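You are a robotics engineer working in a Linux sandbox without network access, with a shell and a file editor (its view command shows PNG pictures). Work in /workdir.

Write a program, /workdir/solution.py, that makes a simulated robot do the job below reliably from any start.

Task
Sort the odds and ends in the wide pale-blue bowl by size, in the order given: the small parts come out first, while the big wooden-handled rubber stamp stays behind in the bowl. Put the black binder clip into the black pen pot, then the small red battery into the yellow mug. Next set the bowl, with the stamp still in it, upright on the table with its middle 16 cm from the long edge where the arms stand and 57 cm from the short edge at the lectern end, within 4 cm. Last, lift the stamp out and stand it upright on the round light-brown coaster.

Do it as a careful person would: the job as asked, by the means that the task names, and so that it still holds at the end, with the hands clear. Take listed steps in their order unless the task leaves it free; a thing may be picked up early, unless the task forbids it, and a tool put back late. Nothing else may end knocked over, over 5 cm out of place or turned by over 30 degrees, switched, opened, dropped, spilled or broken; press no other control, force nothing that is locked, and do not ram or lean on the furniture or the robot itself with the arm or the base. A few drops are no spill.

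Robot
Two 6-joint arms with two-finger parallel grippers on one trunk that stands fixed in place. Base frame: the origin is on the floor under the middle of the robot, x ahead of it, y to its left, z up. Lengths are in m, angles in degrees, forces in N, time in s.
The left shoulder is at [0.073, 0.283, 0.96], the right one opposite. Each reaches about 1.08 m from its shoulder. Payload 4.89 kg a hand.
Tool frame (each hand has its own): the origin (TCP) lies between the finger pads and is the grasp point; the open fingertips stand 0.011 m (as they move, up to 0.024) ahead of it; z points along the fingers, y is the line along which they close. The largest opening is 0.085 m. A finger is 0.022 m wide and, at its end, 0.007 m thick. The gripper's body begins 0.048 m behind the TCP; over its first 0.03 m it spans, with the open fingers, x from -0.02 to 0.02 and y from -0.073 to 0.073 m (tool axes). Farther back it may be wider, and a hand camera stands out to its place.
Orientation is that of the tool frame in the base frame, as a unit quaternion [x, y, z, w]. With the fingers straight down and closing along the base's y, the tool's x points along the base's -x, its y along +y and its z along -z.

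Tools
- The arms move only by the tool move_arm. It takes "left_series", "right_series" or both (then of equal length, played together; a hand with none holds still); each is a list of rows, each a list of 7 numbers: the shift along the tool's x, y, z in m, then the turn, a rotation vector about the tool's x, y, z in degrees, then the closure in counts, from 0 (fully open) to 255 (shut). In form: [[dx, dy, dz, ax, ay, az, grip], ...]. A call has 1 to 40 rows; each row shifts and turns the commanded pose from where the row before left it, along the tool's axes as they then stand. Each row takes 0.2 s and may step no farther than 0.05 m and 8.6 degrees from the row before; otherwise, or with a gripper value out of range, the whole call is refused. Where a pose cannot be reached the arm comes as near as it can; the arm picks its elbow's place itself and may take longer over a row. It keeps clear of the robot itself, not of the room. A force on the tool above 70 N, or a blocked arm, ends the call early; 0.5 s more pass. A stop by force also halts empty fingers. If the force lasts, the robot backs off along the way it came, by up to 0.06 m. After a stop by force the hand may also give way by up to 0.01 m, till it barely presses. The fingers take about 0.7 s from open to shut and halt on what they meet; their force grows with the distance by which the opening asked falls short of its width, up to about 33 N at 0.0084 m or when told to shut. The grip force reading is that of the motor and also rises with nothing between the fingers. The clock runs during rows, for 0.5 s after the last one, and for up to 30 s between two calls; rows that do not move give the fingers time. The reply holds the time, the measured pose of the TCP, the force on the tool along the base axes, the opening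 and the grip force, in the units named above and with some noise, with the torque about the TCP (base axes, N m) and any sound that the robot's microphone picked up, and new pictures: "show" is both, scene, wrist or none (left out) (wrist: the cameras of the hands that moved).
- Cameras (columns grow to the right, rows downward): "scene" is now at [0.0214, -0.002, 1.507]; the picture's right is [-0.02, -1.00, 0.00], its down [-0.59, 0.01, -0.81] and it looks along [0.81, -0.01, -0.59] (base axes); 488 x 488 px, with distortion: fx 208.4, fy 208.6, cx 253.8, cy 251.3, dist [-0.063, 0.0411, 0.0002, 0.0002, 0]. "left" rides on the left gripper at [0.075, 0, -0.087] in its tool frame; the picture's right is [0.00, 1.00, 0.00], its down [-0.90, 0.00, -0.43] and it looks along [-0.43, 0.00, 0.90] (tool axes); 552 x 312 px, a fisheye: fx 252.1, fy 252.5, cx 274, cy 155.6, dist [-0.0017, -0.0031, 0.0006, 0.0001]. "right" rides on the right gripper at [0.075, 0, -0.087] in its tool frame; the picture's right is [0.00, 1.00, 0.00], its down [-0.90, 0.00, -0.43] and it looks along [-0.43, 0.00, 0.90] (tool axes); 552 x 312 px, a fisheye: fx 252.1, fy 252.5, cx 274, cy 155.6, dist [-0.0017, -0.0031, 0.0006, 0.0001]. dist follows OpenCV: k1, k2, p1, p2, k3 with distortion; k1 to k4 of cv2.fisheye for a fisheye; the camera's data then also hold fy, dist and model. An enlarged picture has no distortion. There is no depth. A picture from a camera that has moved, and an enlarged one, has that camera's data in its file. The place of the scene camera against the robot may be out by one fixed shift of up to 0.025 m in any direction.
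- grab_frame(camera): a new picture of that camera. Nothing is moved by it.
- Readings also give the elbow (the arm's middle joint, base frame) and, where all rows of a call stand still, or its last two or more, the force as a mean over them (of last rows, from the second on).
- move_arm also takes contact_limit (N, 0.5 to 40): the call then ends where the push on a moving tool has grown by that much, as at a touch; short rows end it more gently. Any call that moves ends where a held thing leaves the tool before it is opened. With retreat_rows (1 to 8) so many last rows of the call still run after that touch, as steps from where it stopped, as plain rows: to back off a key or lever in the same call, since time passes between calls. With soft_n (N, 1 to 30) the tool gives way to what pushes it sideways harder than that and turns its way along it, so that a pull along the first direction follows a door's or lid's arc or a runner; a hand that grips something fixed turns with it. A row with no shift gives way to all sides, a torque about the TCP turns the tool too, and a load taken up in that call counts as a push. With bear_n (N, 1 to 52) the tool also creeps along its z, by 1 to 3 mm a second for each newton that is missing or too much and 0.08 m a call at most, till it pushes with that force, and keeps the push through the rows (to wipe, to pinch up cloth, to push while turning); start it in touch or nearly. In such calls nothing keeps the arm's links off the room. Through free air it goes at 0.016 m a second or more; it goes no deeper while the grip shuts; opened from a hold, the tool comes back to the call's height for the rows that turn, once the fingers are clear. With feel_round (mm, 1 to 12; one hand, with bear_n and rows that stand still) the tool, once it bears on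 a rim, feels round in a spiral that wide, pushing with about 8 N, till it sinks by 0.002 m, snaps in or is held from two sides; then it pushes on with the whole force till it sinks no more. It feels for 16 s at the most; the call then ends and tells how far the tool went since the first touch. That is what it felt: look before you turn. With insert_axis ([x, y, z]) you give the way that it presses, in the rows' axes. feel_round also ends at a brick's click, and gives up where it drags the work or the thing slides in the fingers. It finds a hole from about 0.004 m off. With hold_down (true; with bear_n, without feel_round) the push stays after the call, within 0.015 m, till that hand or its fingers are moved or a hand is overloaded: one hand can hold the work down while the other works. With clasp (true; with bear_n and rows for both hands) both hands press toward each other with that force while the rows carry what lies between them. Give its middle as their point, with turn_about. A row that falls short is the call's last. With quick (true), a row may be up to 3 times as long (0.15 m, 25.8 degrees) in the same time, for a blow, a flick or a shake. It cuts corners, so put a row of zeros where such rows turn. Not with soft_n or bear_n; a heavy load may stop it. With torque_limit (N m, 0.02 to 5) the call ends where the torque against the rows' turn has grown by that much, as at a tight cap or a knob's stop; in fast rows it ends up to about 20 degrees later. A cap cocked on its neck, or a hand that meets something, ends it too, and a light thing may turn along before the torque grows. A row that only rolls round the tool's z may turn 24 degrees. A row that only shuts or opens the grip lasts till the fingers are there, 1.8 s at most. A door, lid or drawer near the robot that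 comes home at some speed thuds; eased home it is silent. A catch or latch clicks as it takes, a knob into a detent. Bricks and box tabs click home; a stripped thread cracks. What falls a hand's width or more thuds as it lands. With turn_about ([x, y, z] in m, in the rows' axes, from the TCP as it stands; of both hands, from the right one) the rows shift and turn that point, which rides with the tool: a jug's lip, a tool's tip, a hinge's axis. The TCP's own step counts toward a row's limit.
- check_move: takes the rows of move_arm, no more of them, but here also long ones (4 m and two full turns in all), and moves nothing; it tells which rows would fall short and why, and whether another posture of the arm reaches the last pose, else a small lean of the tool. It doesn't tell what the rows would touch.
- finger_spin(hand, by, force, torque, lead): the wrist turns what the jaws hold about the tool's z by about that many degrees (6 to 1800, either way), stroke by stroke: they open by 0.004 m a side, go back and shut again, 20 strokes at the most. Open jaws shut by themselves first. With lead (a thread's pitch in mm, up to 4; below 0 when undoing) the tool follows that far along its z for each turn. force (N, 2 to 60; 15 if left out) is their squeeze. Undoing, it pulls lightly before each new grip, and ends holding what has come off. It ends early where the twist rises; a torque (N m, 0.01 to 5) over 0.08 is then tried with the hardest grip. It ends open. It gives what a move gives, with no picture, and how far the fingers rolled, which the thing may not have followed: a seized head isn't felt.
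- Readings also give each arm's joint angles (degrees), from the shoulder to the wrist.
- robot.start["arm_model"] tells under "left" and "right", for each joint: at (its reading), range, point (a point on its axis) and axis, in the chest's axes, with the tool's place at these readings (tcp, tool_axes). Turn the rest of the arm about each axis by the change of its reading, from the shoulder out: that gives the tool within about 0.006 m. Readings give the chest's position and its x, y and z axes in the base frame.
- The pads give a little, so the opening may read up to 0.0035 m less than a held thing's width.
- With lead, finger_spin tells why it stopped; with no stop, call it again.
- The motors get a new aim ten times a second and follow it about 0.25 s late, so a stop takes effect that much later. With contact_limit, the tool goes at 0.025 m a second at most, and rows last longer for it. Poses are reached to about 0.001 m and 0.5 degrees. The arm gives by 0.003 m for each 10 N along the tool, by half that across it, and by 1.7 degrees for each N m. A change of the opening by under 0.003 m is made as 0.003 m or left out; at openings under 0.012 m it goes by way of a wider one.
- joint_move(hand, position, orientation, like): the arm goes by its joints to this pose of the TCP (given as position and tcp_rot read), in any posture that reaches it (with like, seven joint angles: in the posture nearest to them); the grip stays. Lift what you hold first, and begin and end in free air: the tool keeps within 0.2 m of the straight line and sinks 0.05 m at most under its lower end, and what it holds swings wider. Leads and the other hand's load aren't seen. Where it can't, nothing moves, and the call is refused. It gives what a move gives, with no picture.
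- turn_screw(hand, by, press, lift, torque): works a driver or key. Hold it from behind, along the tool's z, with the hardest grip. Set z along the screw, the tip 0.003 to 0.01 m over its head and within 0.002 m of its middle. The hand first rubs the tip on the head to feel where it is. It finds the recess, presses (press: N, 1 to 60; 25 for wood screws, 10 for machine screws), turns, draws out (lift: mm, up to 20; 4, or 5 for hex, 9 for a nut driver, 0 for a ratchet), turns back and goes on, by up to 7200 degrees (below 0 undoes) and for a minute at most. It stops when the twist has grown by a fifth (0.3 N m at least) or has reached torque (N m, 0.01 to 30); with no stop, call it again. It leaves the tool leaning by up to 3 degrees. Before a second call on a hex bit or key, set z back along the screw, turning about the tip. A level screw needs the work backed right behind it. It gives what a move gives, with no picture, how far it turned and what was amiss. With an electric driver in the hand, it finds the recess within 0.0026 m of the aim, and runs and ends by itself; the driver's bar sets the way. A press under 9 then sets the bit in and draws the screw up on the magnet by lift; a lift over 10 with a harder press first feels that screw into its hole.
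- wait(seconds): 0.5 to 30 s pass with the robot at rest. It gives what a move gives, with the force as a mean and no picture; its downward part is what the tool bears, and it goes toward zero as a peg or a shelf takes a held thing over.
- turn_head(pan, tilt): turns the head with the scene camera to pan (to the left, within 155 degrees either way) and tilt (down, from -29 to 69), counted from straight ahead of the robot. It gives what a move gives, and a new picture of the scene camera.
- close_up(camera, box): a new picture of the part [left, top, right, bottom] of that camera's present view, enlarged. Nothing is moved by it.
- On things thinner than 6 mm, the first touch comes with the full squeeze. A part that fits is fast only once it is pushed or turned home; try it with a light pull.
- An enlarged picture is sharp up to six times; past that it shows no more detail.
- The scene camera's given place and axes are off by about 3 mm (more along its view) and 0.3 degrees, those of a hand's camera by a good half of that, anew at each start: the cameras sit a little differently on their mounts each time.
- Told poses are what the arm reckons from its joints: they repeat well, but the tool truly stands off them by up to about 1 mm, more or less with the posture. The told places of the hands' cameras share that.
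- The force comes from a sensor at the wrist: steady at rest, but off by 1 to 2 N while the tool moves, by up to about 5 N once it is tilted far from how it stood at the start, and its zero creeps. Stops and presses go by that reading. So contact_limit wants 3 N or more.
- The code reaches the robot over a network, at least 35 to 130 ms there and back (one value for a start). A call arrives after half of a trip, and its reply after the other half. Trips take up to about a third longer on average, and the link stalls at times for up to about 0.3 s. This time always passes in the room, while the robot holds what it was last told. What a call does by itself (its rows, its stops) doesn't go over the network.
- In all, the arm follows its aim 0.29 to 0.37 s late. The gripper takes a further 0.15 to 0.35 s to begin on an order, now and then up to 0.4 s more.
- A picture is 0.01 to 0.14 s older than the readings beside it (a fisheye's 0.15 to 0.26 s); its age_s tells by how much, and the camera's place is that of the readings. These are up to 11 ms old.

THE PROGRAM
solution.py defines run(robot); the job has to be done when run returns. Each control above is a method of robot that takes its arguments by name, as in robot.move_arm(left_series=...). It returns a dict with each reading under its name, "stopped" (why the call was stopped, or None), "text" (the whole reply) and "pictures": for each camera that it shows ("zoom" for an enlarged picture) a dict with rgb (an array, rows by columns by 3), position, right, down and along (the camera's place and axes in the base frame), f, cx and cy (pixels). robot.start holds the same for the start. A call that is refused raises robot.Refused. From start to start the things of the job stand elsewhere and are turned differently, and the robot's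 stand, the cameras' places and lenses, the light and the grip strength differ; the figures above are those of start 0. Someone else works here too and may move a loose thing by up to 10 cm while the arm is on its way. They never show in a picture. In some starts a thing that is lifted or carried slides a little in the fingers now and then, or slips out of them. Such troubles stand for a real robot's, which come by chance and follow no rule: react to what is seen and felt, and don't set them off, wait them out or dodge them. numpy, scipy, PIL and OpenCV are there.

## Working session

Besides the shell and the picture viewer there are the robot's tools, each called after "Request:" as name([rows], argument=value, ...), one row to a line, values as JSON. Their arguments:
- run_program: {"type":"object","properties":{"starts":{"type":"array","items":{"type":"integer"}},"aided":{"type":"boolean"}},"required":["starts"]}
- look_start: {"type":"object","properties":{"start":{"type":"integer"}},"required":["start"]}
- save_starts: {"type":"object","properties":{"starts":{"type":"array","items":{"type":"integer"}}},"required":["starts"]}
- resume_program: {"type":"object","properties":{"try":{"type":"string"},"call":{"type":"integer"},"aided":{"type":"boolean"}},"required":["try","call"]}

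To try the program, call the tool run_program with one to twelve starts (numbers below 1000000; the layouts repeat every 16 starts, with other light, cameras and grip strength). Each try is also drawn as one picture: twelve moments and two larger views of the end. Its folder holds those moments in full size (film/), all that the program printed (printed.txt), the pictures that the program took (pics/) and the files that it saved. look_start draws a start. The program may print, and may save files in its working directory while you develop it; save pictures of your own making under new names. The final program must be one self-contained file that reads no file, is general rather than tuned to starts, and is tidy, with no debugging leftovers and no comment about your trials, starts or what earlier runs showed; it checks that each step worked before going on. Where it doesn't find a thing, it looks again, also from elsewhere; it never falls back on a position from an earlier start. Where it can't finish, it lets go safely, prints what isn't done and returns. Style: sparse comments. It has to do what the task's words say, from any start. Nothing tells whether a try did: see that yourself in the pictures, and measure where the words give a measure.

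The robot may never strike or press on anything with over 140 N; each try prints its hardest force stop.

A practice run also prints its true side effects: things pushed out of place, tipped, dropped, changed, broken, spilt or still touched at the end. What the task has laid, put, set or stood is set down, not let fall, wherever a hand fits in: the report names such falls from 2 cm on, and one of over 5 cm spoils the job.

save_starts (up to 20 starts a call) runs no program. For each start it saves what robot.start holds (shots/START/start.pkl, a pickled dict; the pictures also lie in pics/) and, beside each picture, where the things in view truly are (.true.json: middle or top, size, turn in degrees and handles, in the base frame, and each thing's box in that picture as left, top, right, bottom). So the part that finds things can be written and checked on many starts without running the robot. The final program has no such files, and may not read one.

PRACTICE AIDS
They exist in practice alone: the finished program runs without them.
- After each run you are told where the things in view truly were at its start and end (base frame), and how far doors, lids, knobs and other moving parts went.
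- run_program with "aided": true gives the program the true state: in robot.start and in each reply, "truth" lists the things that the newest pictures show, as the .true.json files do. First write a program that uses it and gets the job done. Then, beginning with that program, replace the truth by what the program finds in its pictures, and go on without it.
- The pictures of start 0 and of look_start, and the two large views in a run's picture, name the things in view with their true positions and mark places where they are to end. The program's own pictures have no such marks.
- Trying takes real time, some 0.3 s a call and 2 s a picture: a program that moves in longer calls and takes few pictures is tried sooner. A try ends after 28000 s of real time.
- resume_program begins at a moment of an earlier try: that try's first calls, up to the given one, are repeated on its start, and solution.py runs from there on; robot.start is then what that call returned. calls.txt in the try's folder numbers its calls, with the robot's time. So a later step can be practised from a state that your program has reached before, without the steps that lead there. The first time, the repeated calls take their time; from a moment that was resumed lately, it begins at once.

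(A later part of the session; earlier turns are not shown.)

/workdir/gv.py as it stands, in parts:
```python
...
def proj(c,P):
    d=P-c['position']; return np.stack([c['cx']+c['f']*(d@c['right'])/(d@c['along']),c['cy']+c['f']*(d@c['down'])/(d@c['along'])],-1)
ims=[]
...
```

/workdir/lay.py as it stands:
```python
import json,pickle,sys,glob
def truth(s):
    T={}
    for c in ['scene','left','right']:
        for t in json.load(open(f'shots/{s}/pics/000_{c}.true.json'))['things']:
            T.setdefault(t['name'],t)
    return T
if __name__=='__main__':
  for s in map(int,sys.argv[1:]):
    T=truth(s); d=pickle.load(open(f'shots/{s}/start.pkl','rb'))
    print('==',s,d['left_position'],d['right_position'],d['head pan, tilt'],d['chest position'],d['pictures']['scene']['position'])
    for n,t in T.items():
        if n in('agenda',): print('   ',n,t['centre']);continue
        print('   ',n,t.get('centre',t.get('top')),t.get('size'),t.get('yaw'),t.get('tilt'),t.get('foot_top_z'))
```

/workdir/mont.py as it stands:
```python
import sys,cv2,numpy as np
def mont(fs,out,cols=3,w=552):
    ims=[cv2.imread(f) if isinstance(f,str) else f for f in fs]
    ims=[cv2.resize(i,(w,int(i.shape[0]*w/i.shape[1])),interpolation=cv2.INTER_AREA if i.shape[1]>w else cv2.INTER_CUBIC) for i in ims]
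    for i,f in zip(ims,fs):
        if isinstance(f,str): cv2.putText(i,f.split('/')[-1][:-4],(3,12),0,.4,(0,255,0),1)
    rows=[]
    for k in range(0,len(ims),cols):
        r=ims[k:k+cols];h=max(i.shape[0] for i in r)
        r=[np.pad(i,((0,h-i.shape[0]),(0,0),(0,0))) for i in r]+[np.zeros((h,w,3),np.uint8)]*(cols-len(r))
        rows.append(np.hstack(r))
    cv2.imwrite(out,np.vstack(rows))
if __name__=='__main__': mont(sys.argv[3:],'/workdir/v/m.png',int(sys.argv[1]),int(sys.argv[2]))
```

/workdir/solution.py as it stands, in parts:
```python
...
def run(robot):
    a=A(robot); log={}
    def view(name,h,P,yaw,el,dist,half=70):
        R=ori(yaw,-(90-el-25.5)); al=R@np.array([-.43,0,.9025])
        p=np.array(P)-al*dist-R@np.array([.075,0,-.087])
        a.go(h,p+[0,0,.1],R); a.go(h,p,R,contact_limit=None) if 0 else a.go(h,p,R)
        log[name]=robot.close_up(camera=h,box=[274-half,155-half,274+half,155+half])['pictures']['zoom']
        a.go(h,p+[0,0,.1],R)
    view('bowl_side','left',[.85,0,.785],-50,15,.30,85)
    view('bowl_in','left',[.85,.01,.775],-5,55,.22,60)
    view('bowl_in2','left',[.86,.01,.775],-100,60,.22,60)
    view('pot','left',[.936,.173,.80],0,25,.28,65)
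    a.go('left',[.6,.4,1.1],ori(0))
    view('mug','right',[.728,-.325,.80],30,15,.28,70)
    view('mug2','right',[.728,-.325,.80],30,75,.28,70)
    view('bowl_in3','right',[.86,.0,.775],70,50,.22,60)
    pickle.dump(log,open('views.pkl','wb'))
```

Request:
run_program(starts=[0], aided=true)

```text
start 0: the program ran to its end; ended at 45 s after 29 calls; force stops 0; side effects: none; picture: runs/005_start0/film.png
truly, at the start (base frame, m): binder clip middle [0.85, 0.038, 0.762], turned -1.0 degrees; pen pot middle [0.936, 0.173, 0.799], turned -68.0 degrees; rechargeable cell middle [0.841, -0.016, 0.761], turned 0.0 degrees; mug middle [0.743, -0.335, 0.797], turned -32.0 degrees; rinsing bowl middle [0.85, 0.0, 0.783], turned 0.0 degrees; meeting table top [0.94, -0.243, 0.75], turned 0.0 degrees; rubber stamp middle [0.881, -0.005, 0.792], turned 0.0 degrees; coaster middle [1.028, 0.041, 0.753], turned -114.0 degrees; water glass middle [0.71, 0.43, 0.81], turned 0.0 degrees; agenda middle [0.71, 0.582, 0.75], its own corners [[0.612, 0.499, 0.751], [0.821, 0.517, 0.75], [0.808, 0.665, 0.75], [0.599, 0.647, 0.75]], 100% lying open; sugar sachet middle [0.865, 0.525, 0.752], turned -35.0 degrees
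truly, at the end (base frame, m): binder clip middle [0.85, 0.038, 0.762], turned -1.0 degrees; pen pot middle [0.936, 0.173, 0.799], turned -68.0 degrees; rechargeable cell middle [0.841, -0.016, 0.761], turned 0.0 degrees; mug middle [0.743, -0.335, 0.797], turned -32.0 degrees; rinsing bowl middle [0.85, 0.0, 0.783], turned 0.0 degrees; meeting table top [0.94, -0.243, 0.75], turned 0.0 degrees; rubber stamp middle [0.881, -0.005, 0.792], turned 0.0 degrees; coaster middle [1.028, 0.041, 0.753], turned -114.0 degrees; tall glass middle [0.93, -0.25, 0.825], turned 0.0 degrees; speech length dial middle [1.09, -0.102, 0.814], turned to 0.0 degrees (shut 0.0, open 180.0); water glass middle [0.71, 0.43, 0.81], turned 0.0 degrees; start and stop key middle [1.09, -0.242, 0.808], slid to -0.0 (shut 0.0, open 0.002); timer power switch middle [1.041, -0.284, 0.775], slid to 0.0 (shut 0.0, open 0.012); speech timer middle [1.12, -0.19, 0.793], turned -90.0 degrees; reset key middle [1.09, -0.288, 0.808], slid to -0.0 (shut 0.0, open 0.002); agenda middle [0.71, 0.582, 0.75], its own corners [[0.612, 0.499, 0.751], [0.821, 0.517, 0.75], [0.808, 0.665, 0.75], [0.599, 0.647, 0.75]], 100% lying open
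truly, parts that move: speech length dial turns from 0 (shut) to 180 (open) degrees: 0 at the start, 0 to 0 on the way, 0 at the end; start and stop key slides from 0 (shut) to 2 (open) mm: -0 at the start, -0 to -0 on the way, -0 at the end; timer power switch slides from 0 (shut) to 12 (open) mm: 0 at the start, 0 to 0 on the way, 0 at the end; reset key slides from 0 (shut) to 2 (open) mm: -0 at the start, -0 to -0 on the way, -0 at the end
```

```bash
cd /workdir; cat > ov.py <<'E'
import pickle,cv2,numpy as np
from mont import mont
log=pickle.load(open('runs/005_start0/views.pkl','rb'))
def proj(c,P):
    d=P-c['position']; return np.stack([c['cx']+c['f']*(d@c['right'])/(d@c['along']),c['cy']+c['f']*(d@c['down'])/(d@c['along'])],-1)
def plane(c,o,e1,e2,ra,rb,s):
    a,b=np.meshgrid(np.arange(*ra,1/s)/1e3,np.arange(rb[1],rb[0],-1/s)/1e3)
    u=proj(c,np.array(o)+a[...,None]*e1+b[...,None]*e2).astype(np.float32)
    im=cv2.remap(c['rgb'][:,:,::-1].copy(),u[...,0],u[...,1],cv2.INTER_CUBIC)
    for k in range(ra[0],ra[1],10):
        for j in range(rb[0],rb[1],10): cv2.circle(im,(int((k-ra[0])*s),int((rb[1]-j)*s)),1,(0,200,0),-1)
        if k%20==0: cv2.putText(im,str(k),(int((k-ra[0])*s)-8,im.shape[0]-3),0,.35,(255,0,255))
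    for j in range(rb[0],rb[1],10): cv2.putText(im,str(j),(0,int((rb[1]-j)*s)+3),0,.35,(255,0,255))
    return im
Z=np.array([0,0,1.]);X=np.array([1.,0,0]);Y=np.array([0,1.,0])
ims=[log[k]['rgb'][:,:,::-1].copy() for k in ('bowl_in','bowl_in2','bowl_in3')]
c=log['bowl_side']; ims.append(plane(c,[.85,0,.75],c['right'],Z,(-100,100),(-30,110),2.76))
c=log['pot']; ims.append(plane(c,[.936,.173,.75],c['right'],Z,(-70,70),(-30,120),3.94))
c=log['mug']; ims.append(plane(c,[.728,-.325,.75],c['right'],Z,(-80,70),(-30,120),3.68))
c=log['mug2']; ims.append(plane(c,[.728,-.325,.845],X,Y,(-60,80),(-70,70),3.94))
c=log['bowl_in']; ims.append(plane(c,[.881,-.005,.75],Y,Z,(-50,50),(-10,110),5.52))
c=log['bowl_in2']; ims.append(plane(c,[.85,0,.768],X,Y,(-40,70),(-50,80),5))
mont(ims,'v/m.png',3,552)
E
python3 ov.py
```

```text
(no output)
```

View /workdir/v/m.png

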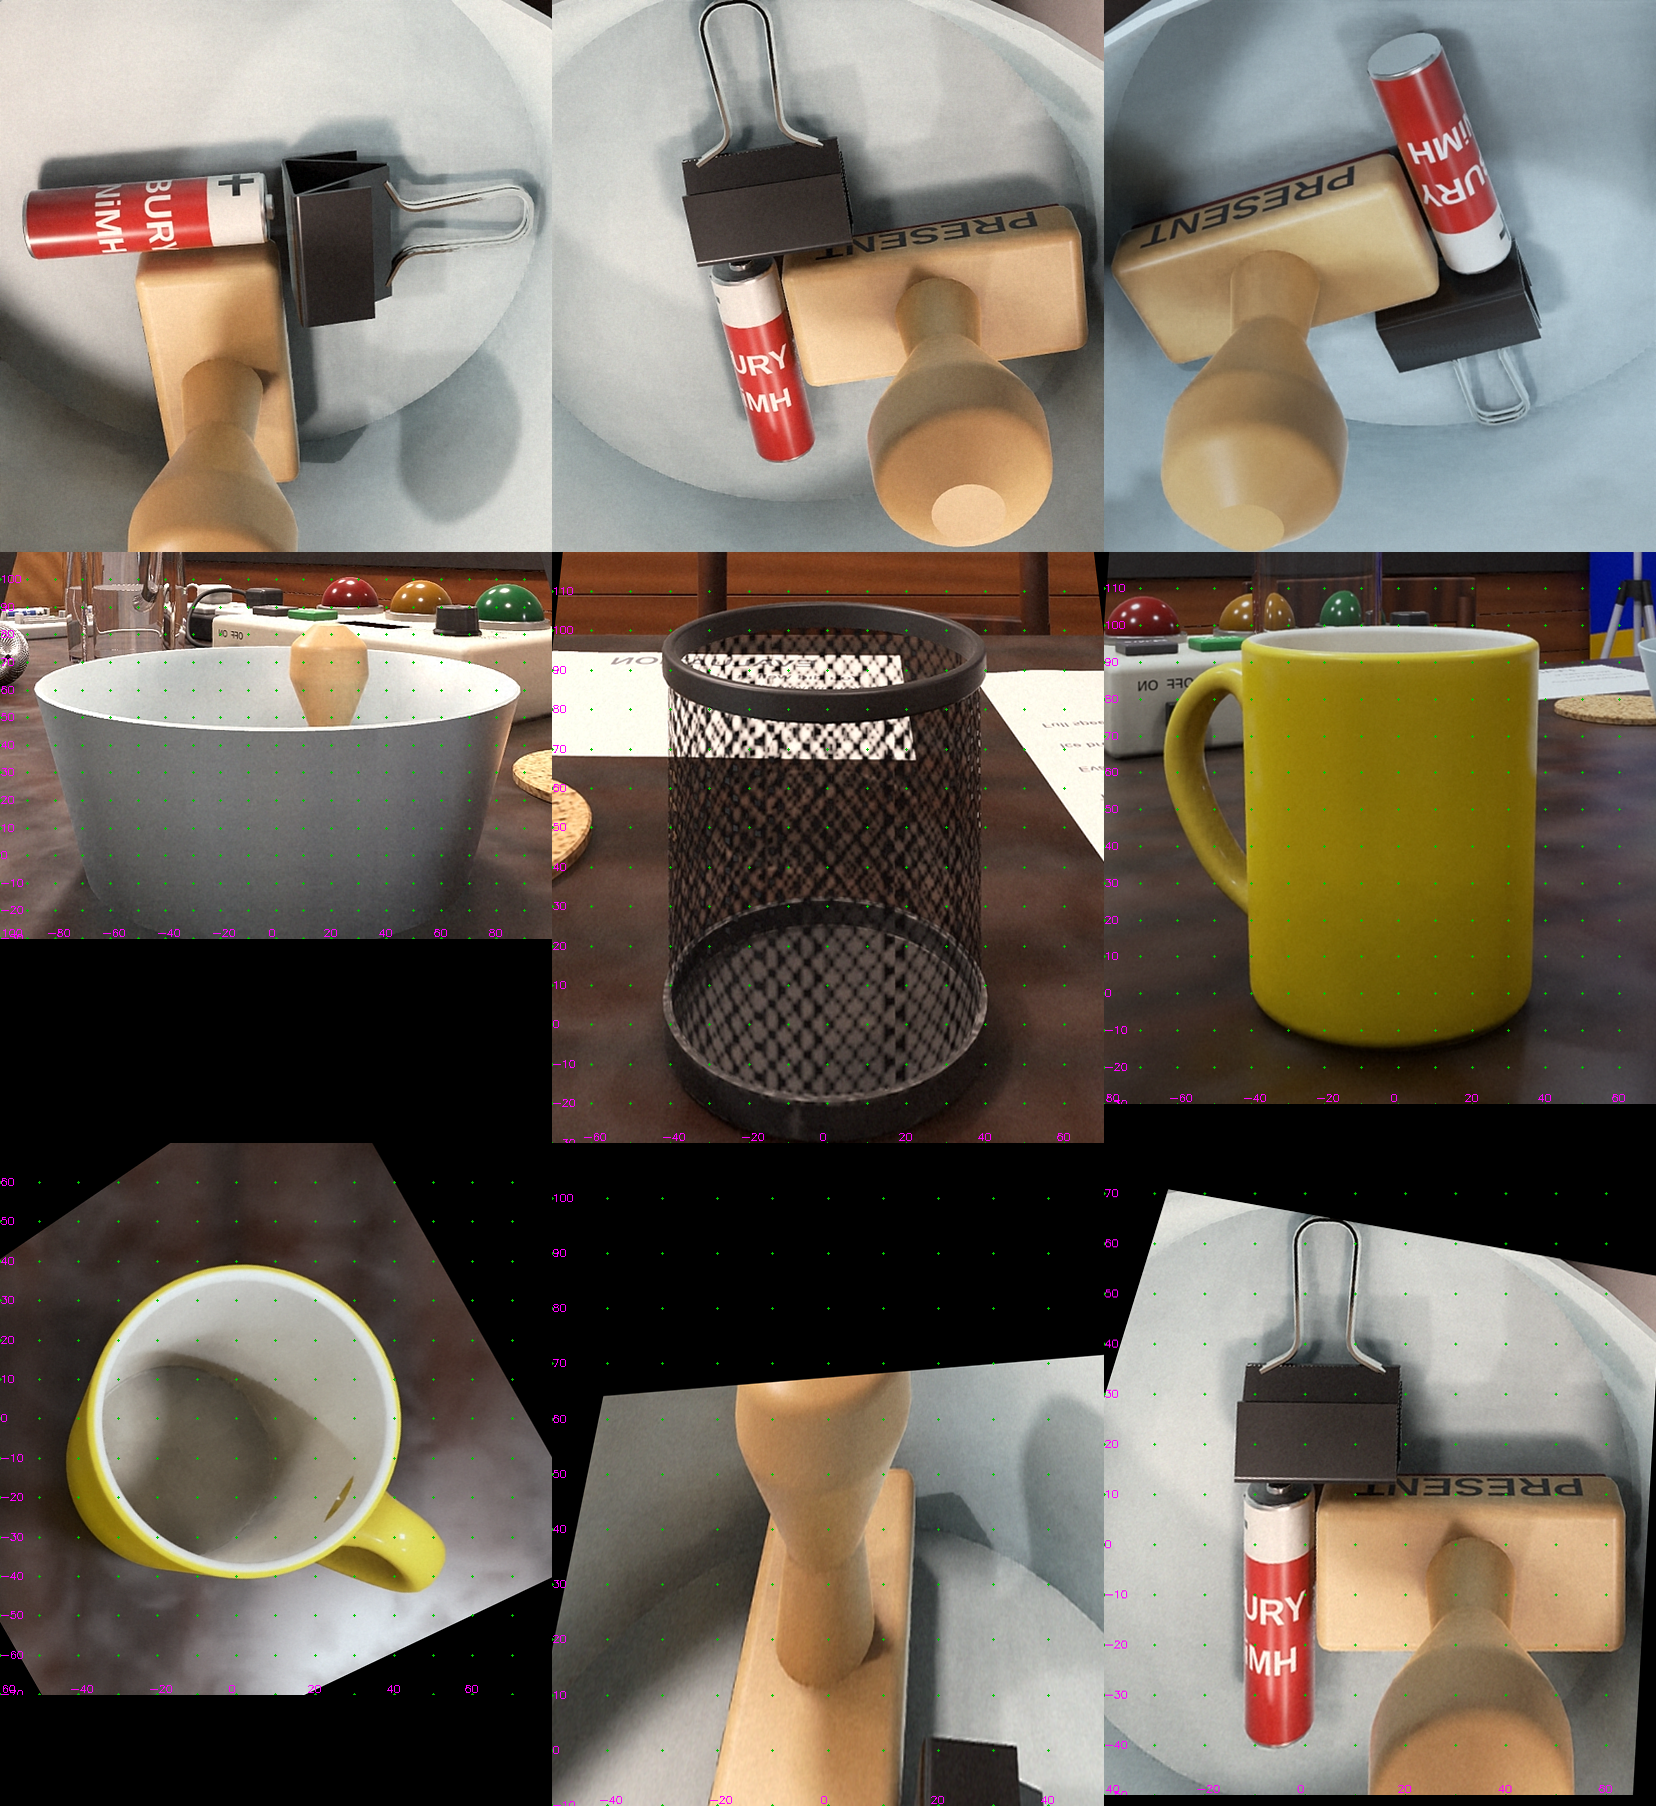

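```bash
mkdir -p /workdir/src; cd /workdir/src; cat > a_head.py <<'E'
"""Sort the odds and ends in the bowl: clip to the pen pot, battery to the mug,
bowl to its place on the table, stamp upright on the coaster."""
import itertools
from collections import namedtuple

import cv2
import numpy as np
from scipy import ndimage, optimize
from scipy.spatial.transform import Rotation

MM = 0.001
TABLE_Z = 0.75
FROM_LONG_EDGE, FROM_SHORT_EDGE = 0.16, 0.57
X, Y, Z = np.eye(3)
DOWN = np.diag([-1.0, 1.0, -1.0])
SIDE = {"left": 1, "right": -1}
SHUT = 255

Pose = namedtuple("Pose", "p R")
Round = namedtuple("Round", "radius height inner foot floor")
ROUND = {
    "bowl": Round(0.0855, 0.064, 0.081, 0.068, 0.004),
    "pot": Round(0.041, 0.098, 0.037, 0.041, 0.004),
    "mug": Round(0.039, 0.095, 0.0345, 0.039, 0.007),
    "coaster": Round(0.050, 0.006, 0.0, 0.050, 0.006),
}
# Rounded boxes (middle, half size of the core, radius) in mm, in each thing's own frame.
SOLID = {
    "clip": [((0, 0, 0), (14, 10, 6.5), 2), ((0, 25, 0), (5, 14, 1), 2)],
    "battery": [((0, 0, 0), (0, 19, 0), 7.2)],
    "stamp": [((0, 0, 9), (28, 12, 6), 3), ((0, 0, 30), (0, 0, 12), 8),
              ((0, 0, 47), (0, 0, 0), 11.5), ((0, 0, 61), (0, 0, 2), 15)],
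}
KNOB = np.array([0, 0, 0.062])
E
cat > b_geom.py <<'E'
# ---------------------------------------------------------------- geometry

def norm(v):
    return np.linalg.norm(v, axis=-1)


def unit(v):
    return v / np.maximum(norm(v), 1e-9)[..., None]


def dot(a, b):
    return (a * b).sum(-1)


def turn(axis, degrees):
    return Rotation.from_rotvec(np.radians(degrees)[..., None] * axis).as_matrix()


def heading(degrees):
    a = np.radians(degrees)
    return np.stack([np.cos(a), np.sin(a), 0 * a], -1)


def angle(a, b):
    return np.degrees(np.arccos(np.clip(dot(unit(a), unit(b)), -1, 1)))


def grid(*values):
    return [g.ravel().astype(float) for g in np.meshgrid(*values, indexing="ij")]


def frame(z, y):
    z = unit(z)
    y = unit(y - z * dot(y, z)[..., None])
    return np.stack([np.cross(y, z), y, z], -1)


def swing(a, b):
    return turn(unit(np.cross(a, b)), angle(a, b))


def leaning(lean, toward):
    """Direction of the fingers when the hand leans back toward that heading."""
    a = np.radians(lean)[..., None]
    return -np.sin(a) * heading(toward) - np.cos(a) * Z


def apply(pose, points):
    return pose.p[..., None, :] + points @ np.swapaxes(pose.R, -1, -2)


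def compose(a, b):
    return Pose(a.p + (a.R @ b.p[..., None])[..., 0], a.R @ b.R)


def inverse(a):
    back = np.swapaxes(a.R, -1, -2)
    return Pose(-(back @ a.p[..., None])[..., 0], back)


def shifted(pose, by):
    return Pose(pose.p + by, pose.R)


def pick_out(poses, i):
    return Pose(poses.p[i], poses.R[i])


def on_table(xy, height=0.0):
    return np.array([xy[0], xy[1], TABLE_Z + height])


def balls_of(boxes):
    balls = []
    for middle, half, radius in boxes:
        axes = [np.linspace(-h, h, 1 + int(np.ceil(2 * h / max(6, radius)))) for h in half]
        balls += [[*np.add(middle, c), radius] for c in itertools.product(*axes)]
    return np.array(balls) * MM


def ring(radius, z, n):
    return radius * heading(np.arange(n) * 360 / n) + z * Z


def thing_balls(name):
    if name in SOLID:
        return balls_of(SOLID[name])
    shape = ROUND[name]
    rings = [ring(shape.foot + (shape.radius - shape.foot) * k - 0.003, 0.003 + k * (shape.height - 0.006), 32)
             for k in (0, 0.5, 1)]
    return np.column_stack([np.vstack(rings), np.full(96, 0.003)])


def link_angle(gap):
    return np.arccos((gap / 2 / MM - 5.6) / 57.5)


def tip_depth(gap):
    return (57.5 * np.sin(link_angle(gap)) - 33) * MM


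def hand_balls(gap):
    """The gripper with its linkage and camera as balls (x, y, z, radius) in the tool frame."""
    g, tip, a = gap / 2 / MM, tip_depth(gap) / MM, link_angle(gap) - np.radians(57.3)
    knuckle = np.array([30.6 + 31.8 * np.cos(a), -83.5 + 31.8 * np.sin(a)])
    joint, heel = np.array([g + 7.6, tip - 44.5]), np.array([g + 25.6, tip - 51])
    boxes = [((0, g + 3.5, tip - 18.7), (7.5, 0, 15.2), 3.5), ((0, g + 10, tip - 25), (4, 0, 15), 3.5)]
    for start, end, n, half in ((heel, knuckle, 8, 7), (joint, heel, 3, 7), (joint, (13.2, -77.5), 8, 12)):
        boxes += [((0, *c), (half if k else 7, 0, 0), 6.1) for k, c in enumerate(np.linspace(start, end, n))]
    finger = balls_of(boxes)
    body = balls_of([((0, 0, -64), (0, 14, 0), 16), ((0, 0, -85), (0, 40, 0), 16), ((0, 0, -165), (0, 0, 28), 40),
                     ((-44, 0, -104), (0, 7, 9), 13), ((82, 0, -102), (0, 4, 0), 24), ((55, 0, -117), (8, 0, 0), 14)])
    return np.vstack([finger, finger * [1, -1, 1, 1], body])


def with_load(gap, name, held):
    load = thing_balls(name)
    return np.vstack([hand_balls(gap), np.column_stack([apply(held, load[:, :3]), load[:, 3]])])


def lowest(pose, balls):
    return (apply(pose, balls[:, :3])[..., 2] - balls[:, 3]).min(-1)


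def distance_to(name, pose, points):
    local = (points - pose.p) @ pose.R
    if name in SOLID:
        return np.min([norm(np.maximum(np.abs(local - np.array(middle) * MM) - np.array(half) * MM, 0)) - radius * MM
                       for middle, half, radius in SOLID[name]], 0)
    shape = ROUND[name]
    r, z = norm(local[..., :2]), local[..., 2]
    if name == "coaster":
        return np.hypot(np.maximum(r - shape.radius, 0), np.maximum(z - shape.height, 0))
    half = (shape.radius - shape.inner) / 2
    out, up = shape.radius - shape.foot, shape.height - half
    r = r - (shape.foot - half)
    k = np.clip((r * out + z * up) / (out * out + up * up), 0, 1)
    wall = np.hypot(r - k * out, z - k * up) - half
    if name == "mug":
        handle = norm(np.maximum(np.abs(local - [0.057, 0, 0.055]) - [0.014, 0, 0.026], 0)) - 0.007
        return np.minimum(wall, handle)
    return wall


def clearance(poses, balls, things):
    points = apply(poses, balls[:, :3])
    gaps = np.full(points.shape[:-1], 0.1)
    radii = np.broadcast_to(balls[:, 3], gaps.shape)
    for name, pose in things.items():
        near = norm(points - pose.p) < 0.17
        gaps[near] = np.minimum(gaps[near], distance_to(name, pose, points[near]) - radii[near])
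    return gaps.min(-1)


Posture = namedtuple("Posture", "slack roll wrist")


def posture(hand, poses):
    """Reach to spare (m; below zero out of reach), the last joint's angle and points on the wrist's housings."""
    side = SIDE[hand]
    base = np.array([0.06, 0.42 * side, 0.96])
    x, z = poses.R[..., 0], poses.R[..., 2]
    centre = poses.p - 0.242 * z
    d = centre - base
    azimuth = np.degrees(np.arctan2(d[..., 1], d[..., 0]) + side * np.arcsin(0.134 / np.maximum(norm(d[..., :2]), 0.2)))
    across = heading(azimuth + 90)
    link = unit(np.cross(z, across))
    inner = centre - 0.1 * link
    outer = inner + side * 0.134 * across
    stretch = norm(outer - base)
    roll = np.degrees(np.arctan2(dot(np.cross(-link, x), z), dot(-link, x)))
    slack = np.min([0.812 - stretch, stretch - 0.25, (168 - np.abs(roll)) * MM,
                    (62 - np.abs(angle(z, across) - 90)) * MM], 0)
    wrist = np.stack([centre, inner, (inner + outer) / 2, outer, inner - 0.02 * link, poses.p - 0.19 * z], -2)
    return Posture(slack, roll, wrist)


def wrist_height(hand, poses):
    return posture(hand, poses).wrist[..., 2].min(-1) - 0.055 - TABLE_Z


def wrist_clearance(hand, poses, things):
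    points = posture(hand, poses).wrist
    gaps = [distance_to(name, pose, points).min(-1) - 0.055 for name, pose in things.items()]
    return np.min(gaps + [wrist_height(hand, poses)], 0)


def between(hand, a, b, steps):
    """Poses on the way from a to b; the hand rolls the way that its last joint allows."""
    k = np.asarray(steps, float)[:, None]
    p, z = a.p + k * (b.p - a.p), unit(a.R[:, 2] + k * (b.R[:, 2] - a.R[:, 2]))
    R = swing(a.R[:, 2], z) @ a.R
    carried = swing(a.R[:, 2], b.R[:, 2]) @ a.R
    twist = np.degrees(np.arctan2(carried[:, 1] @ b.R[:, 0], carried[:, 0] @ b.R[:, 0]))
    twist += 360 * np.round((posture(hand, b).roll - posture(hand, a).roll - twist) / 360)
    return Pose(p, R @ turn(Z, k[:, 0] * twist))


def route(hand, corners, step=0.01, degrees=4.0):
    parts = []
    for a, b in zip(corners, corners[1:]):
        probe = between(hand, a, b, np.linspace(0, 1, 25)).R
        swept = np.degrees(Rotation.from_matrix(np.swapaxes(probe[:-1], 1, 2) @ probe[1:]).magnitude().max()) * 24
        n = int(np.ceil(max(norm(b.p - a.p) / step, swept / degrees, 1)))
        parts.append(between(hand, a, b, np.arange(1, n + 1) / n))
    return Pose(np.vstack([w.p for w in parts]), np.vstack([w.R for w in parts]))
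E
cat > d_plan.py <<'E'
# ---------------------------------------------------------------- planning

Grasp = namedtuple("Grasp", "score hand pose hover gap width")
Place = namedtuple("Place", "score pose hover")
CAMERA_AT = np.array([0.075, 0, -0.087])
HEADROOM = 0.16  # where nothing is known, what is this high above the table passes over glasses and the like


def without(things, *names):
    return {name: pose for name, pose in things.items() if name not in names}


def floor_under(things, p):
    for name, pose in things.items():
        if name in ROUND and norm((p - pose.p)[:2]) < ROUND[name].radius:
            return pose.p[2] + ROUND[name].floor
    return TABLE_Z


def reach_cost(hand, poses):
    """Infinite out of reach; otherwise grows near the limits and where the wrist hangs low."""
    slack = posture(hand, poses).slack
    cost = 40 * np.maximum(0.025 - slack, 0) + 25 * np.maximum(HEADROOM + 0.01 - wrist_height(hand, poses), 0)
    return np.where(slack > 0, cost, np.inf)


def plan_view(hand, now, things, target, distance, balls, direction=-Z, apart_from=()):
    """A pose from which the hand's camera sees the target, nearly along that direction."""
    tilt, toward, spin, raised = grid([0, 10, 20, 30, 42, 55], range(0, 360, 30), range(0, 360, 20), [2, 12, 24])
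    keep = (tilt > 0) | (toward == 0)
    tilt, toward, spin, raised = tilt[keep], toward[keep], spin[keep], raised[keep]
    sight = leaning(tilt, toward)
    R = swing(-Z, sight) @ turn(Z, spin) @ DOWN @ turn(Y, raised)
    best = None
    for farther in (0, 0.04, 0.09, 0.16):
        poses = Pose(target - sight * (distance + farther) - R @ CAMERA_AT, R)
        cost = reach_cost(hand, poses) + angle(sight, direction) / 12 + 22 * farther + np.abs(raised - 12) / 40
        cost += np.abs(posture(hand, poses).roll - posture(hand, now).roll) / 250 + angle(R[..., 2], -Z) / 60
        for other in apart_from:
            cost += np.maximum(35 - angle(sight, other), 0) / 4
        cost += 40 * np.maximum(TABLE_Z + HEADROOM - lowest(poses, balls[::5]), 0)
        order = np.argsort(cost)[:120]
        some = pick_out(poses, order)
        clear = (clearance(some, balls, things) > 0.02) & (lowest(some, balls) > TABLE_Z + 0.11)
        for i in order[clear & np.isfinite(cost[order])][:1]:
            if best is None or cost[i] < best[0]:
                best = cost[i], pick_out(poses, i)
    return best


def pinches(name, pose):
    """Ways to pinch a thing: (width, points between the pads, directions of the fingers, closing axes, costs)."""
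    R = pose.R
    if name == "bowl":
        shape, (around,) = ROUND[name], grid(range(0, 360, 10))
        slope = np.degrees(np.arctan2(shape.radius - shape.foot, shape.height))
        z = leaning(np.full_like(around, slope), around) @ R.T
        rim = apply(pose, heading(around) * (shape.radius + shape.inner) / 2 + shape.height * Z)
        return [(0.005, rim + 0.019 * z, z, heading(around) @ R.T, 0 * around)]
    if name == "stamp":
        lean, toward, low = grid([0, 15, 25, 35, 42, 50, 58, 66, 80, 95, 110, 125], range(0, 360, 15), [0])
        z, y = leaning(lean, toward) @ R.T, heading(toward + 90) @ R.T
        return [(0.030, apply(pose, KNOB + low[:, None] * Z), z, y, 2 * np.abs(y[:, 2]))]
    if name == "battery":
        level = unit(np.cross(R[:, 1], Z)) if abs(R[2, 1]) < 0.9 else None
        across = [level] if level is not None else heading(np.arange(0, 180, 20.0))
        faces = [(0.0143, y, R[:, 1], np.arange(-22, 23, 2.0) if level is not None else [0]) for y in across]
    else:
        faces = [(0.032, R[:, 0], R[:, 1], np.arange(-6, 9, 2.0)), (0.017, R[:, 2], R[:, 1], np.arange(-8, 1, 2.0))]
    found = []
    for width, y, along, offsets in faces:
        if abs(y[2]) < 0.75:
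            pitch, roll, offset = grid(range(-36, 37, 4), range(-16, 17, 4), offsets)
            z0 = unit(-Z + y * y[2])
            z = (turn(y, pitch) @ turn(np.cross(y, z0), roll) @ z0)
            cost = np.abs(pitch) / 60 + np.abs(roll) / (50 if name == "battery" else 22) + (offset / 20) ** 2
            found.append((width, pose.p + offset[:, None] * MM * along, z, np.tile(y, (len(z), 1)), cost))
    return found


def plan_grasps(hand, name, things, count=1):
    """The best grasps, by their clearance on the way in and by the arm's reach."""
    target, others, grasps = things[name], without(things, name), []
    floor = TABLE_Z if name == "bowl" else floor_under(others, target.p)
    for width, middle, z, y, cost in pinches(name, target):
        gap = width + {"bowl": 0.02, "stamp": 0.02}.get(name, 0.011)
        balls = hand_balls(gap)
        middle, cost = np.vstack([middle, middle]), np.tile(cost, 2)
        R = frame(np.vstack([z, z]), np.vstack([y, -y]))
        z = R[..., 2]
        poses = Pose(middle - z * (tip_depth(width) - (0.013 if name == "stamp" else 0.009)), R)
        sunk = floor + 0.002 + tip_depth(width) - tip_depth(gap) - lowest(poses, balls)
        back = np.maximum(sunk, 0) / np.maximum(-z[:, 2], 0.1)
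        poses = shifted(poses, -z * back[:, None])
        out = unit(-z + Z) if name == "stamp" else -z
        rise = np.maximum(TABLE_Z + 0.105 - lowest(poses, balls), 0.05) / np.maximum(out[:, 2], 0.3)
        hover = shifted(poses, out * rise[:, None])
        cost = cost + reach_cost(hand, poses) + reach_cost(hand, hover) + 150 * np.maximum(back - 0.004, 0)
        cost += np.abs(posture(hand, poses).roll) / 500
        ok = np.flatnonzero(np.isfinite(cost) & (back < 0.0085) & (z[:, 2] < -0.3))
        wanted = 0.012 if name in ("bowl", "stamp") else 0.007
        room = np.minimum(clearance(pick_out(poses, ok), balls, others), wanted)
        value = room / wanted * 7 - cost[ok]
        order = np.argsort(-value)[:max(150, 3 * count)]
        ok, room = ok[order], room[order]
        for k in (0.1, 0.25, 0.45, 0.7, 1):
            way = shifted(pick_out(poses, ok), k * (hover.p - poses.p)[ok])
            room = np.minimum(room, clearance(way, balls, others))
        if name in SOLID:
            room = np.minimum(room, wanted + clearance(pick_out(poses, ok), balls, {name: target}) - 0.001)
        room = np.minimum(room, wrist_clearance(hand, pick_out(poses, ok), others) - 0.01)
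        grasps += [Grasp(r / wanted * 7 - cost[i], hand, pick_out(poses, i), pick_out(hover, i), gap, width)
                   for i, r in zip(ok, room) if r > -0.002]
    return sorted(grasps, key=lambda g: -g.score)[:count]


def plan_insertion(hand, now, name, held, width, things, vessel):
    """The pose that takes the held thing deepest into a vessel too narrow for the whole hand."""
    shape, at = ROUND[vessel], things[vessel].p
    balls = with_load(width + 0.006, name, held)
    load = thing_balls(name)
    lean, toward, yaw = grid([0, 8, 16, 24, 32, 42], range(0, 360, 30), range(0, 360, 20))
    keep = (lean > 0) | (toward == 0)
    R = swing(-Z, leaning(lean[keep], toward[keep])) @ turn(Z, yaw[keep]) @ DOWN
    rough = Pose(at + shape.height * Z - 0.02 * R[..., 2], R)
    R = R[posture(hand, rough).slack > -0.02]
    if not len(R):
        return None
    points = balls[:, :3] @ np.swapaxes(R, 1, 2)
    low = points[:, -len(load):, :2]
    middle = (low.min(1) + low.max(1)) / 2
    tips = R[:, :2, 2] * 0.005
    best = None
    for share in (0, 0.35, 0.7, 1):
        centre = middle + share * (tips - middle)
        outward = norm(points[..., :2] - centre[:, None]) + balls[:, 3] - (shape.inner - 0.004)
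        spare = -outward[:, -len(load):].max(1)
        bulge = np.sqrt(np.maximum((balls[:, 3] + 0.003) ** 2 - np.maximum(balls[:, 3] + 0.003 - outward, 0) ** 2, 0))
        height = np.where(outward > 0, shape.height + bulge - points[..., 2], 0).max(1)
        bottom = (points[..., 2] - balls[:, 3]).min(1)
        height = np.maximum(height, shape.floor + 0.003 - bottom)
        poses = Pose(at + np.column_stack([-centre, height]), R)
        hover = shifted(poses, np.maximum(shape.height + 0.025 - height - bottom, 0)[:, None] * Z)
        fall = compose(poses, held).p[:, 2] - at[2] - shape.floor
        cost = 100 * fall + reach_cost(hand, poses) + reach_cost(hand, hover) + angle(R[..., 2], -Z) / 60
        cost += np.abs(posture(hand, poses).roll - posture(hand, now).roll) / 300 + 600 * np.maximum(0.002 - spare, 0)
        order = np.argsort(cost)[:40]
        some = pick_out(poses, order)
        others = without(things, vessel, name)
        clear = np.minimum(clearance(some, balls, others), wrist_clearance(hand, some, others)) > 0.008
        for i in order[clear & np.isfinite(cost[order]) & (spare[order] > -0.002)][:1]:
            if best is None or -cost[i] > best.score:
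                best = Place(-cost[i], pick_out(poses, i), pick_out(hover, i))
    return best


def plan_setting(hand, name, held, gap, things, wanted, costs, rise):
    """The best of the wanted poses (with their costs) for setting the held thing down."""
    poses = compose(wanted, inverse(held))
    hover = shifted(poses, rise * Z)
    cost = costs + reach_cost(hand, poses) + reach_cost(hand, hover)
    order = np.argsort(cost)[:80]
    order = order[np.isfinite(cost[order])]
    if not len(order):
        return None
    others = without(things, name, *(["coaster"] if name == "stamp" else []), *(["stamp"] if name == "bowl" else []))
    some, balls = pick_out(poses, order), with_load(gap, name, held)
    room = np.minimum(clearance(some, balls, others), clearance(pick_out(hover, order), balls, others))
    room = np.minimum(room, wrist_clearance(hand, some, others) - 0.01)
    room = np.minimum(room, lowest(some, hand_balls(gap)) - TABLE_Z + 0.004)
    value = np.where(room > 0.004, 200 * np.minimum(room, 0.02) - cost[order], -np.inf)
    i = order[np.argmax(value)]
    return Place(value.max(), pick_out(poses, i), pick_out(hover, i)) if np.isfinite(value.max()) else None


def within_reach(hand, pose):
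    base = np.array([0.06, 0.42 * SIDE[hand], pose.p[2]])
    for _ in range(30):
        if posture(hand, pose).slack > 0.003:
            break
        pose = shifted(pose, 0.005 * unit(base - pose.p))
    return pose


def plan_route(hand, start, goal, balls, things, heights, margin=0.015):
    """Corners of a way up, across and down, at the first of these heights that is clear."""
    best = None
    ends = min(clearance(start, balls, things), clearance(goal, balls, things))
    for height in heights:
        for swerve in (0, 0.06, -0.06, 0.12, -0.12):
            corners = [start, goal]
            if swerve:
                half = pick_out(between(hand, start, goal, [0.5]), 0)
                corners.insert(1, shifted(half, swerve * unit(np.cross(Z, goal.p - start.p))))
            raised = [within_reach(hand, shifted(c, max(TABLE_Z + height - lowest(c, balls), 0) * Z)) for c in corners]
            corners = [start, *raised, goal]
            way = route(hand, corners, 0.012, 6)
            room = min(clearance(way, balls, things).min(), wrist_clearance(hand, way, things).min(),
                       lowest(way, balls).min() - TABLE_Z + 0.01)
            if posture(hand, way).slack.min() < -0.004:
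                room -= 0.1
            if room > min(margin, ends - 0.002):
                return corners
            if best is None or room > best[0]:
                best = room, corners
    return best[1]
E
cat > e_arms.py <<'E'
# ---------------------------------------------------------------- the arms

class Lost(Exception):
    """The held thing has left the fingers."""


class Arms:
    def __init__(self, robot):
        self.robot, self.state = robot, robot.start
        self.grip = {hand: 0 for hand in SIDE}
        self.load = {hand: None for hand in SIDE}

    def pose(self, hand):
        return Pose(np.array(self.state[hand + "_position"], float),
                    Rotation.from_quat(self.state[hand + "_tcp_rot"]).as_matrix())

    def gap(self, hand):
        return self.state[hand + "_finger_gap"]

    def balls(self, hand):
        load = self.load[hand]
        return with_load(self.gap(hand), load.name, load.held) if load else hand_balls(self.gap(hand))

    def send(self, hand, rows, **options):
        self.state = self.robot.move_arm(**{hand + "_series": rows}, **options)
        load = self.load[hand]
        if load and self.gap(hand) < 0.4 * load.gap:
            self.load[hand] = None
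            raise Lost(load.name)
        return self.state["stopped"]

    def follow(self, hand, corners, step=0.04, degrees=8.0, **options):
        """Moves through the corners with soft ends; tells why it was stopped, if it was."""
        here = self.pose(hand)
        way = route(hand, [here, *corners], step / 8, degrees / 8)
        marks, n = [0], len(way.p)
        while marks[-1] < n:
            left = n - marks[-1]
            marks.append(marks[-1] + min(left, 8, 3 * len(marks), max(2, left // 2)))
        rows = []
        for i in marks[1:]:
            to = pick_out(way, i - 1)
            move = compose(inverse(here), to)
            rows.append([*move.p.tolist(), *Rotation.from_matrix(move.R).as_rotvec(degrees=True).tolist(), self.grip[hand]])
            here = to
        if not options:
            rows.append([0.0] * 6 + [self.grip[hand]])
        for i in range(0, len(rows), 40):
            stopped = self.send(hand, rows[i:i + 40], **options)
            if stopped:
                return stopped
        return None

    def feel(self, hand, goal, limit=4.0):
        """Moves slowly to the goal; true if it touched something on the way."""
        return bool(self.follow(hand, [goal], 0.016, contact_limit=limit))

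    def travel(self, hand, goal, things, heights=(HEADROOM, 0.2), step=0.04):
        for _ in range(3):
            here = self.pose(hand)
            off = norm(goal.p - here.p), Rotation.from_matrix(here.R.T @ goal.R).magnitude()
            if off[0] < 0.002 and off[1] < 0.015:
                return True
            near = off[0] < 0.07 and off[1] < 0.6
            corners = plan_route(hand, here, goal, self.balls(hand), things, (0.0, *heights) if near else heights)
            self.follow(hand, corners[1:], step)
        return norm(goal.p - self.pose(hand).p) < 0.004

    def open(self, hand, gap):
        self.load[hand] = None
        self.grip[hand] = int(np.clip(round(SHUT * (1 - gap / 0.0853)), 0, SHUT))
        self.send(hand, [[0.0] * 6 + [self.grip[hand]]])

    def shut(self, hand, width):
        """Closes in small steps, so as not to flick the thing, and then with full force."""
        steps = range(self.grip[hand] + 11, int(SHUT * (1 - (width - 0.004) / 0.0853)), 11)
        counts = [c for c in steps if c < SHUT - 10]
        self.grip[hand] = SHUT
        self.send(hand, [[0.0] * 6 + [c] for c in counts + [SHUT] * 4])
E
cd ..; cat > tplan.py <<'E'
import time
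for f in ['a_head','b_geom','d_plan']: exec(open(f'src/{f}.py').read())
from lay import truth
def things_of(s):
    T=truth(s); th={}
    for k,n in (('bowl','rinsing bowl'),('pot','pen pot'),('coaster','coaster')): th[k]=Pose(on_table(T[n]['centre']),np.eye(3))
    m=T['mug']; th['mug']=Pose(on_table(m['centre'])-0.0185*heading(m['yaw']),turn(Z,m['yaw']))
    b=th['bowl'].p
    th['clip']=Pose(b+[0,.0235,.0125],np.eye(3)); th['battery']=Pose(b+[-.009,-.016,.0112],np.eye(3)); th['stamp']=Pose(b+[.031,-.005,.004],np.eye(3))
    return th
if __name__=='__main__':
  np.set_printoptions(precision=3,suppress=True)
  print(len(hand_balls(.03)))
  for s in (0,2,8,5):
    th=things_of(s)
    for name,hand,v in (('clip','left','pot'),('battery','right','mug')):
        t=time.time(); g=plan_grasps(hand,name,th)[0]; t=time.time()-t
        print(s,name,'%.2f'%g.score,g.pose.p-th[name].p,g.pose.R[:,2],g.pose.R[:,0],'cl %.4f'%clearance(g.pose,hand_balls(g.gap),without(th,name)),'slack %.3f %.3f'%(posture(hand,g.pose).slack,posture(hand,g.hover).slack),'t%.1f'%t)
        held=compose(inverse(g.pose),th[name]); t=time.time()
        p=plan_insertion(hand,g.hover,name,held,g.width,th,v)
        print('     ins %.2f'%p.score,p.pose.p-th[v].p,p.pose.R[:,2],p.pose.R[:,0],compose(p.pose,held).p[2],'t%.1f'%(time.time()-t))
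        del th[name]
E
python3 tplan.py
```

```text
284
0 clip 6.49 [0.    0.009 0.018] [ 0.    -0.07  -0.998] [ 0.     0.998 -0.07 ] cl 0.0071 slack 0.047 0.037 t0.2
     ins -7.62 [-0.001  0.     0.089] [ 0.139 -0.    -0.99 ] [-0.99  -0.    -0.139] 0.8221505478781594 t0.1
0 battery 5.05 [ 0.001 -0.023  0.021] [-0.07   0.07  -0.995] [ 0.    -0.998 -0.07 ] cl 0.0070 slack 0.041 0.023 t0.4
     ins -5.23 [-0.003 -0.005  0.084] [-0.203 -0.352 -0.914] [-0.457 -0.791  0.407] 0.8045801982919761 t0.1
2 clip 6.49 [0.    0.009 0.018] [ 0.    -0.07  -0.998] [ 0.     0.998 -0.07 ] cl 0.0071 slack 0.058 0.058 t0.2
     ins -8.33 [-0.001  0.     0.089] [ 0.139 -0.    -0.99 ] [-0.99  -0.    -0.139] 0.8221505478781596 t0.1
2 battery 5.15 [ 0.001 -0.023  0.021] [-0.07   0.07  -0.995] [ 0.    -0.998 -0.07 ] cl 0.0070 slack 0.057 0.046 t0.4
     ins -5.23 [-0.003 -0.005  0.084] [-0.203 -0.352 -0.914] [-0.457 -0.791  0.407] 0.8045801982919761 t0.1
8 clip 6.48 [0.    0.009 0.018] [ 0.    -0.07  -0.998] [ 0.     0.998 -0.07 ] cl 0.0071 slack 0.058 0.058 t0.2
     ins -7.42 [-0.     0.001  0.089] [ 0.07  -0.121 -0.99 ] [-0.495  0.858 -0.139] 0.8221505478781596 t0.1
8 battery 2.04 [ 0.    -0.021  0.02 ] [ 0.     0.07  -0.998] [ 0.    -0.998 -0.07 ] cl 0.0050 slack 0.010 0.001 t0.2
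     ins -5.41 [-0.003 -0.005  0.084] [-0.203 -0.352 -0.914] [-0.457 -0.791  0.407] 0.806694396300156 t0.1
5 clip 6.48 [0.    0.009 0.018] [ 0.    -0.07  -0.998] [ 0.     0.998 -0.07 ] cl 0.0071 slack 0.058 0.058 t0.2
     ins -7.39 [-0.     0.001  0.089] [ 0.07  -0.121 -0.99 ] [-0.495  0.858 -0.139] 0.8221505478781596 t0.1
5 battery 5.16 [ 0.001 -0.023  0.021] [-0.07   0.07  -0.995] [ 0.    -0.998 -0.07 ] cl 0.0070 slack 0.057 0.057 t0.4
     ins -5.23 [ 0.003 -0.006  0.084] [ 0.203 -0.352 -0.914] [ 0.457 -0.791  0.407] 0.8045801982919761 t0.1
```

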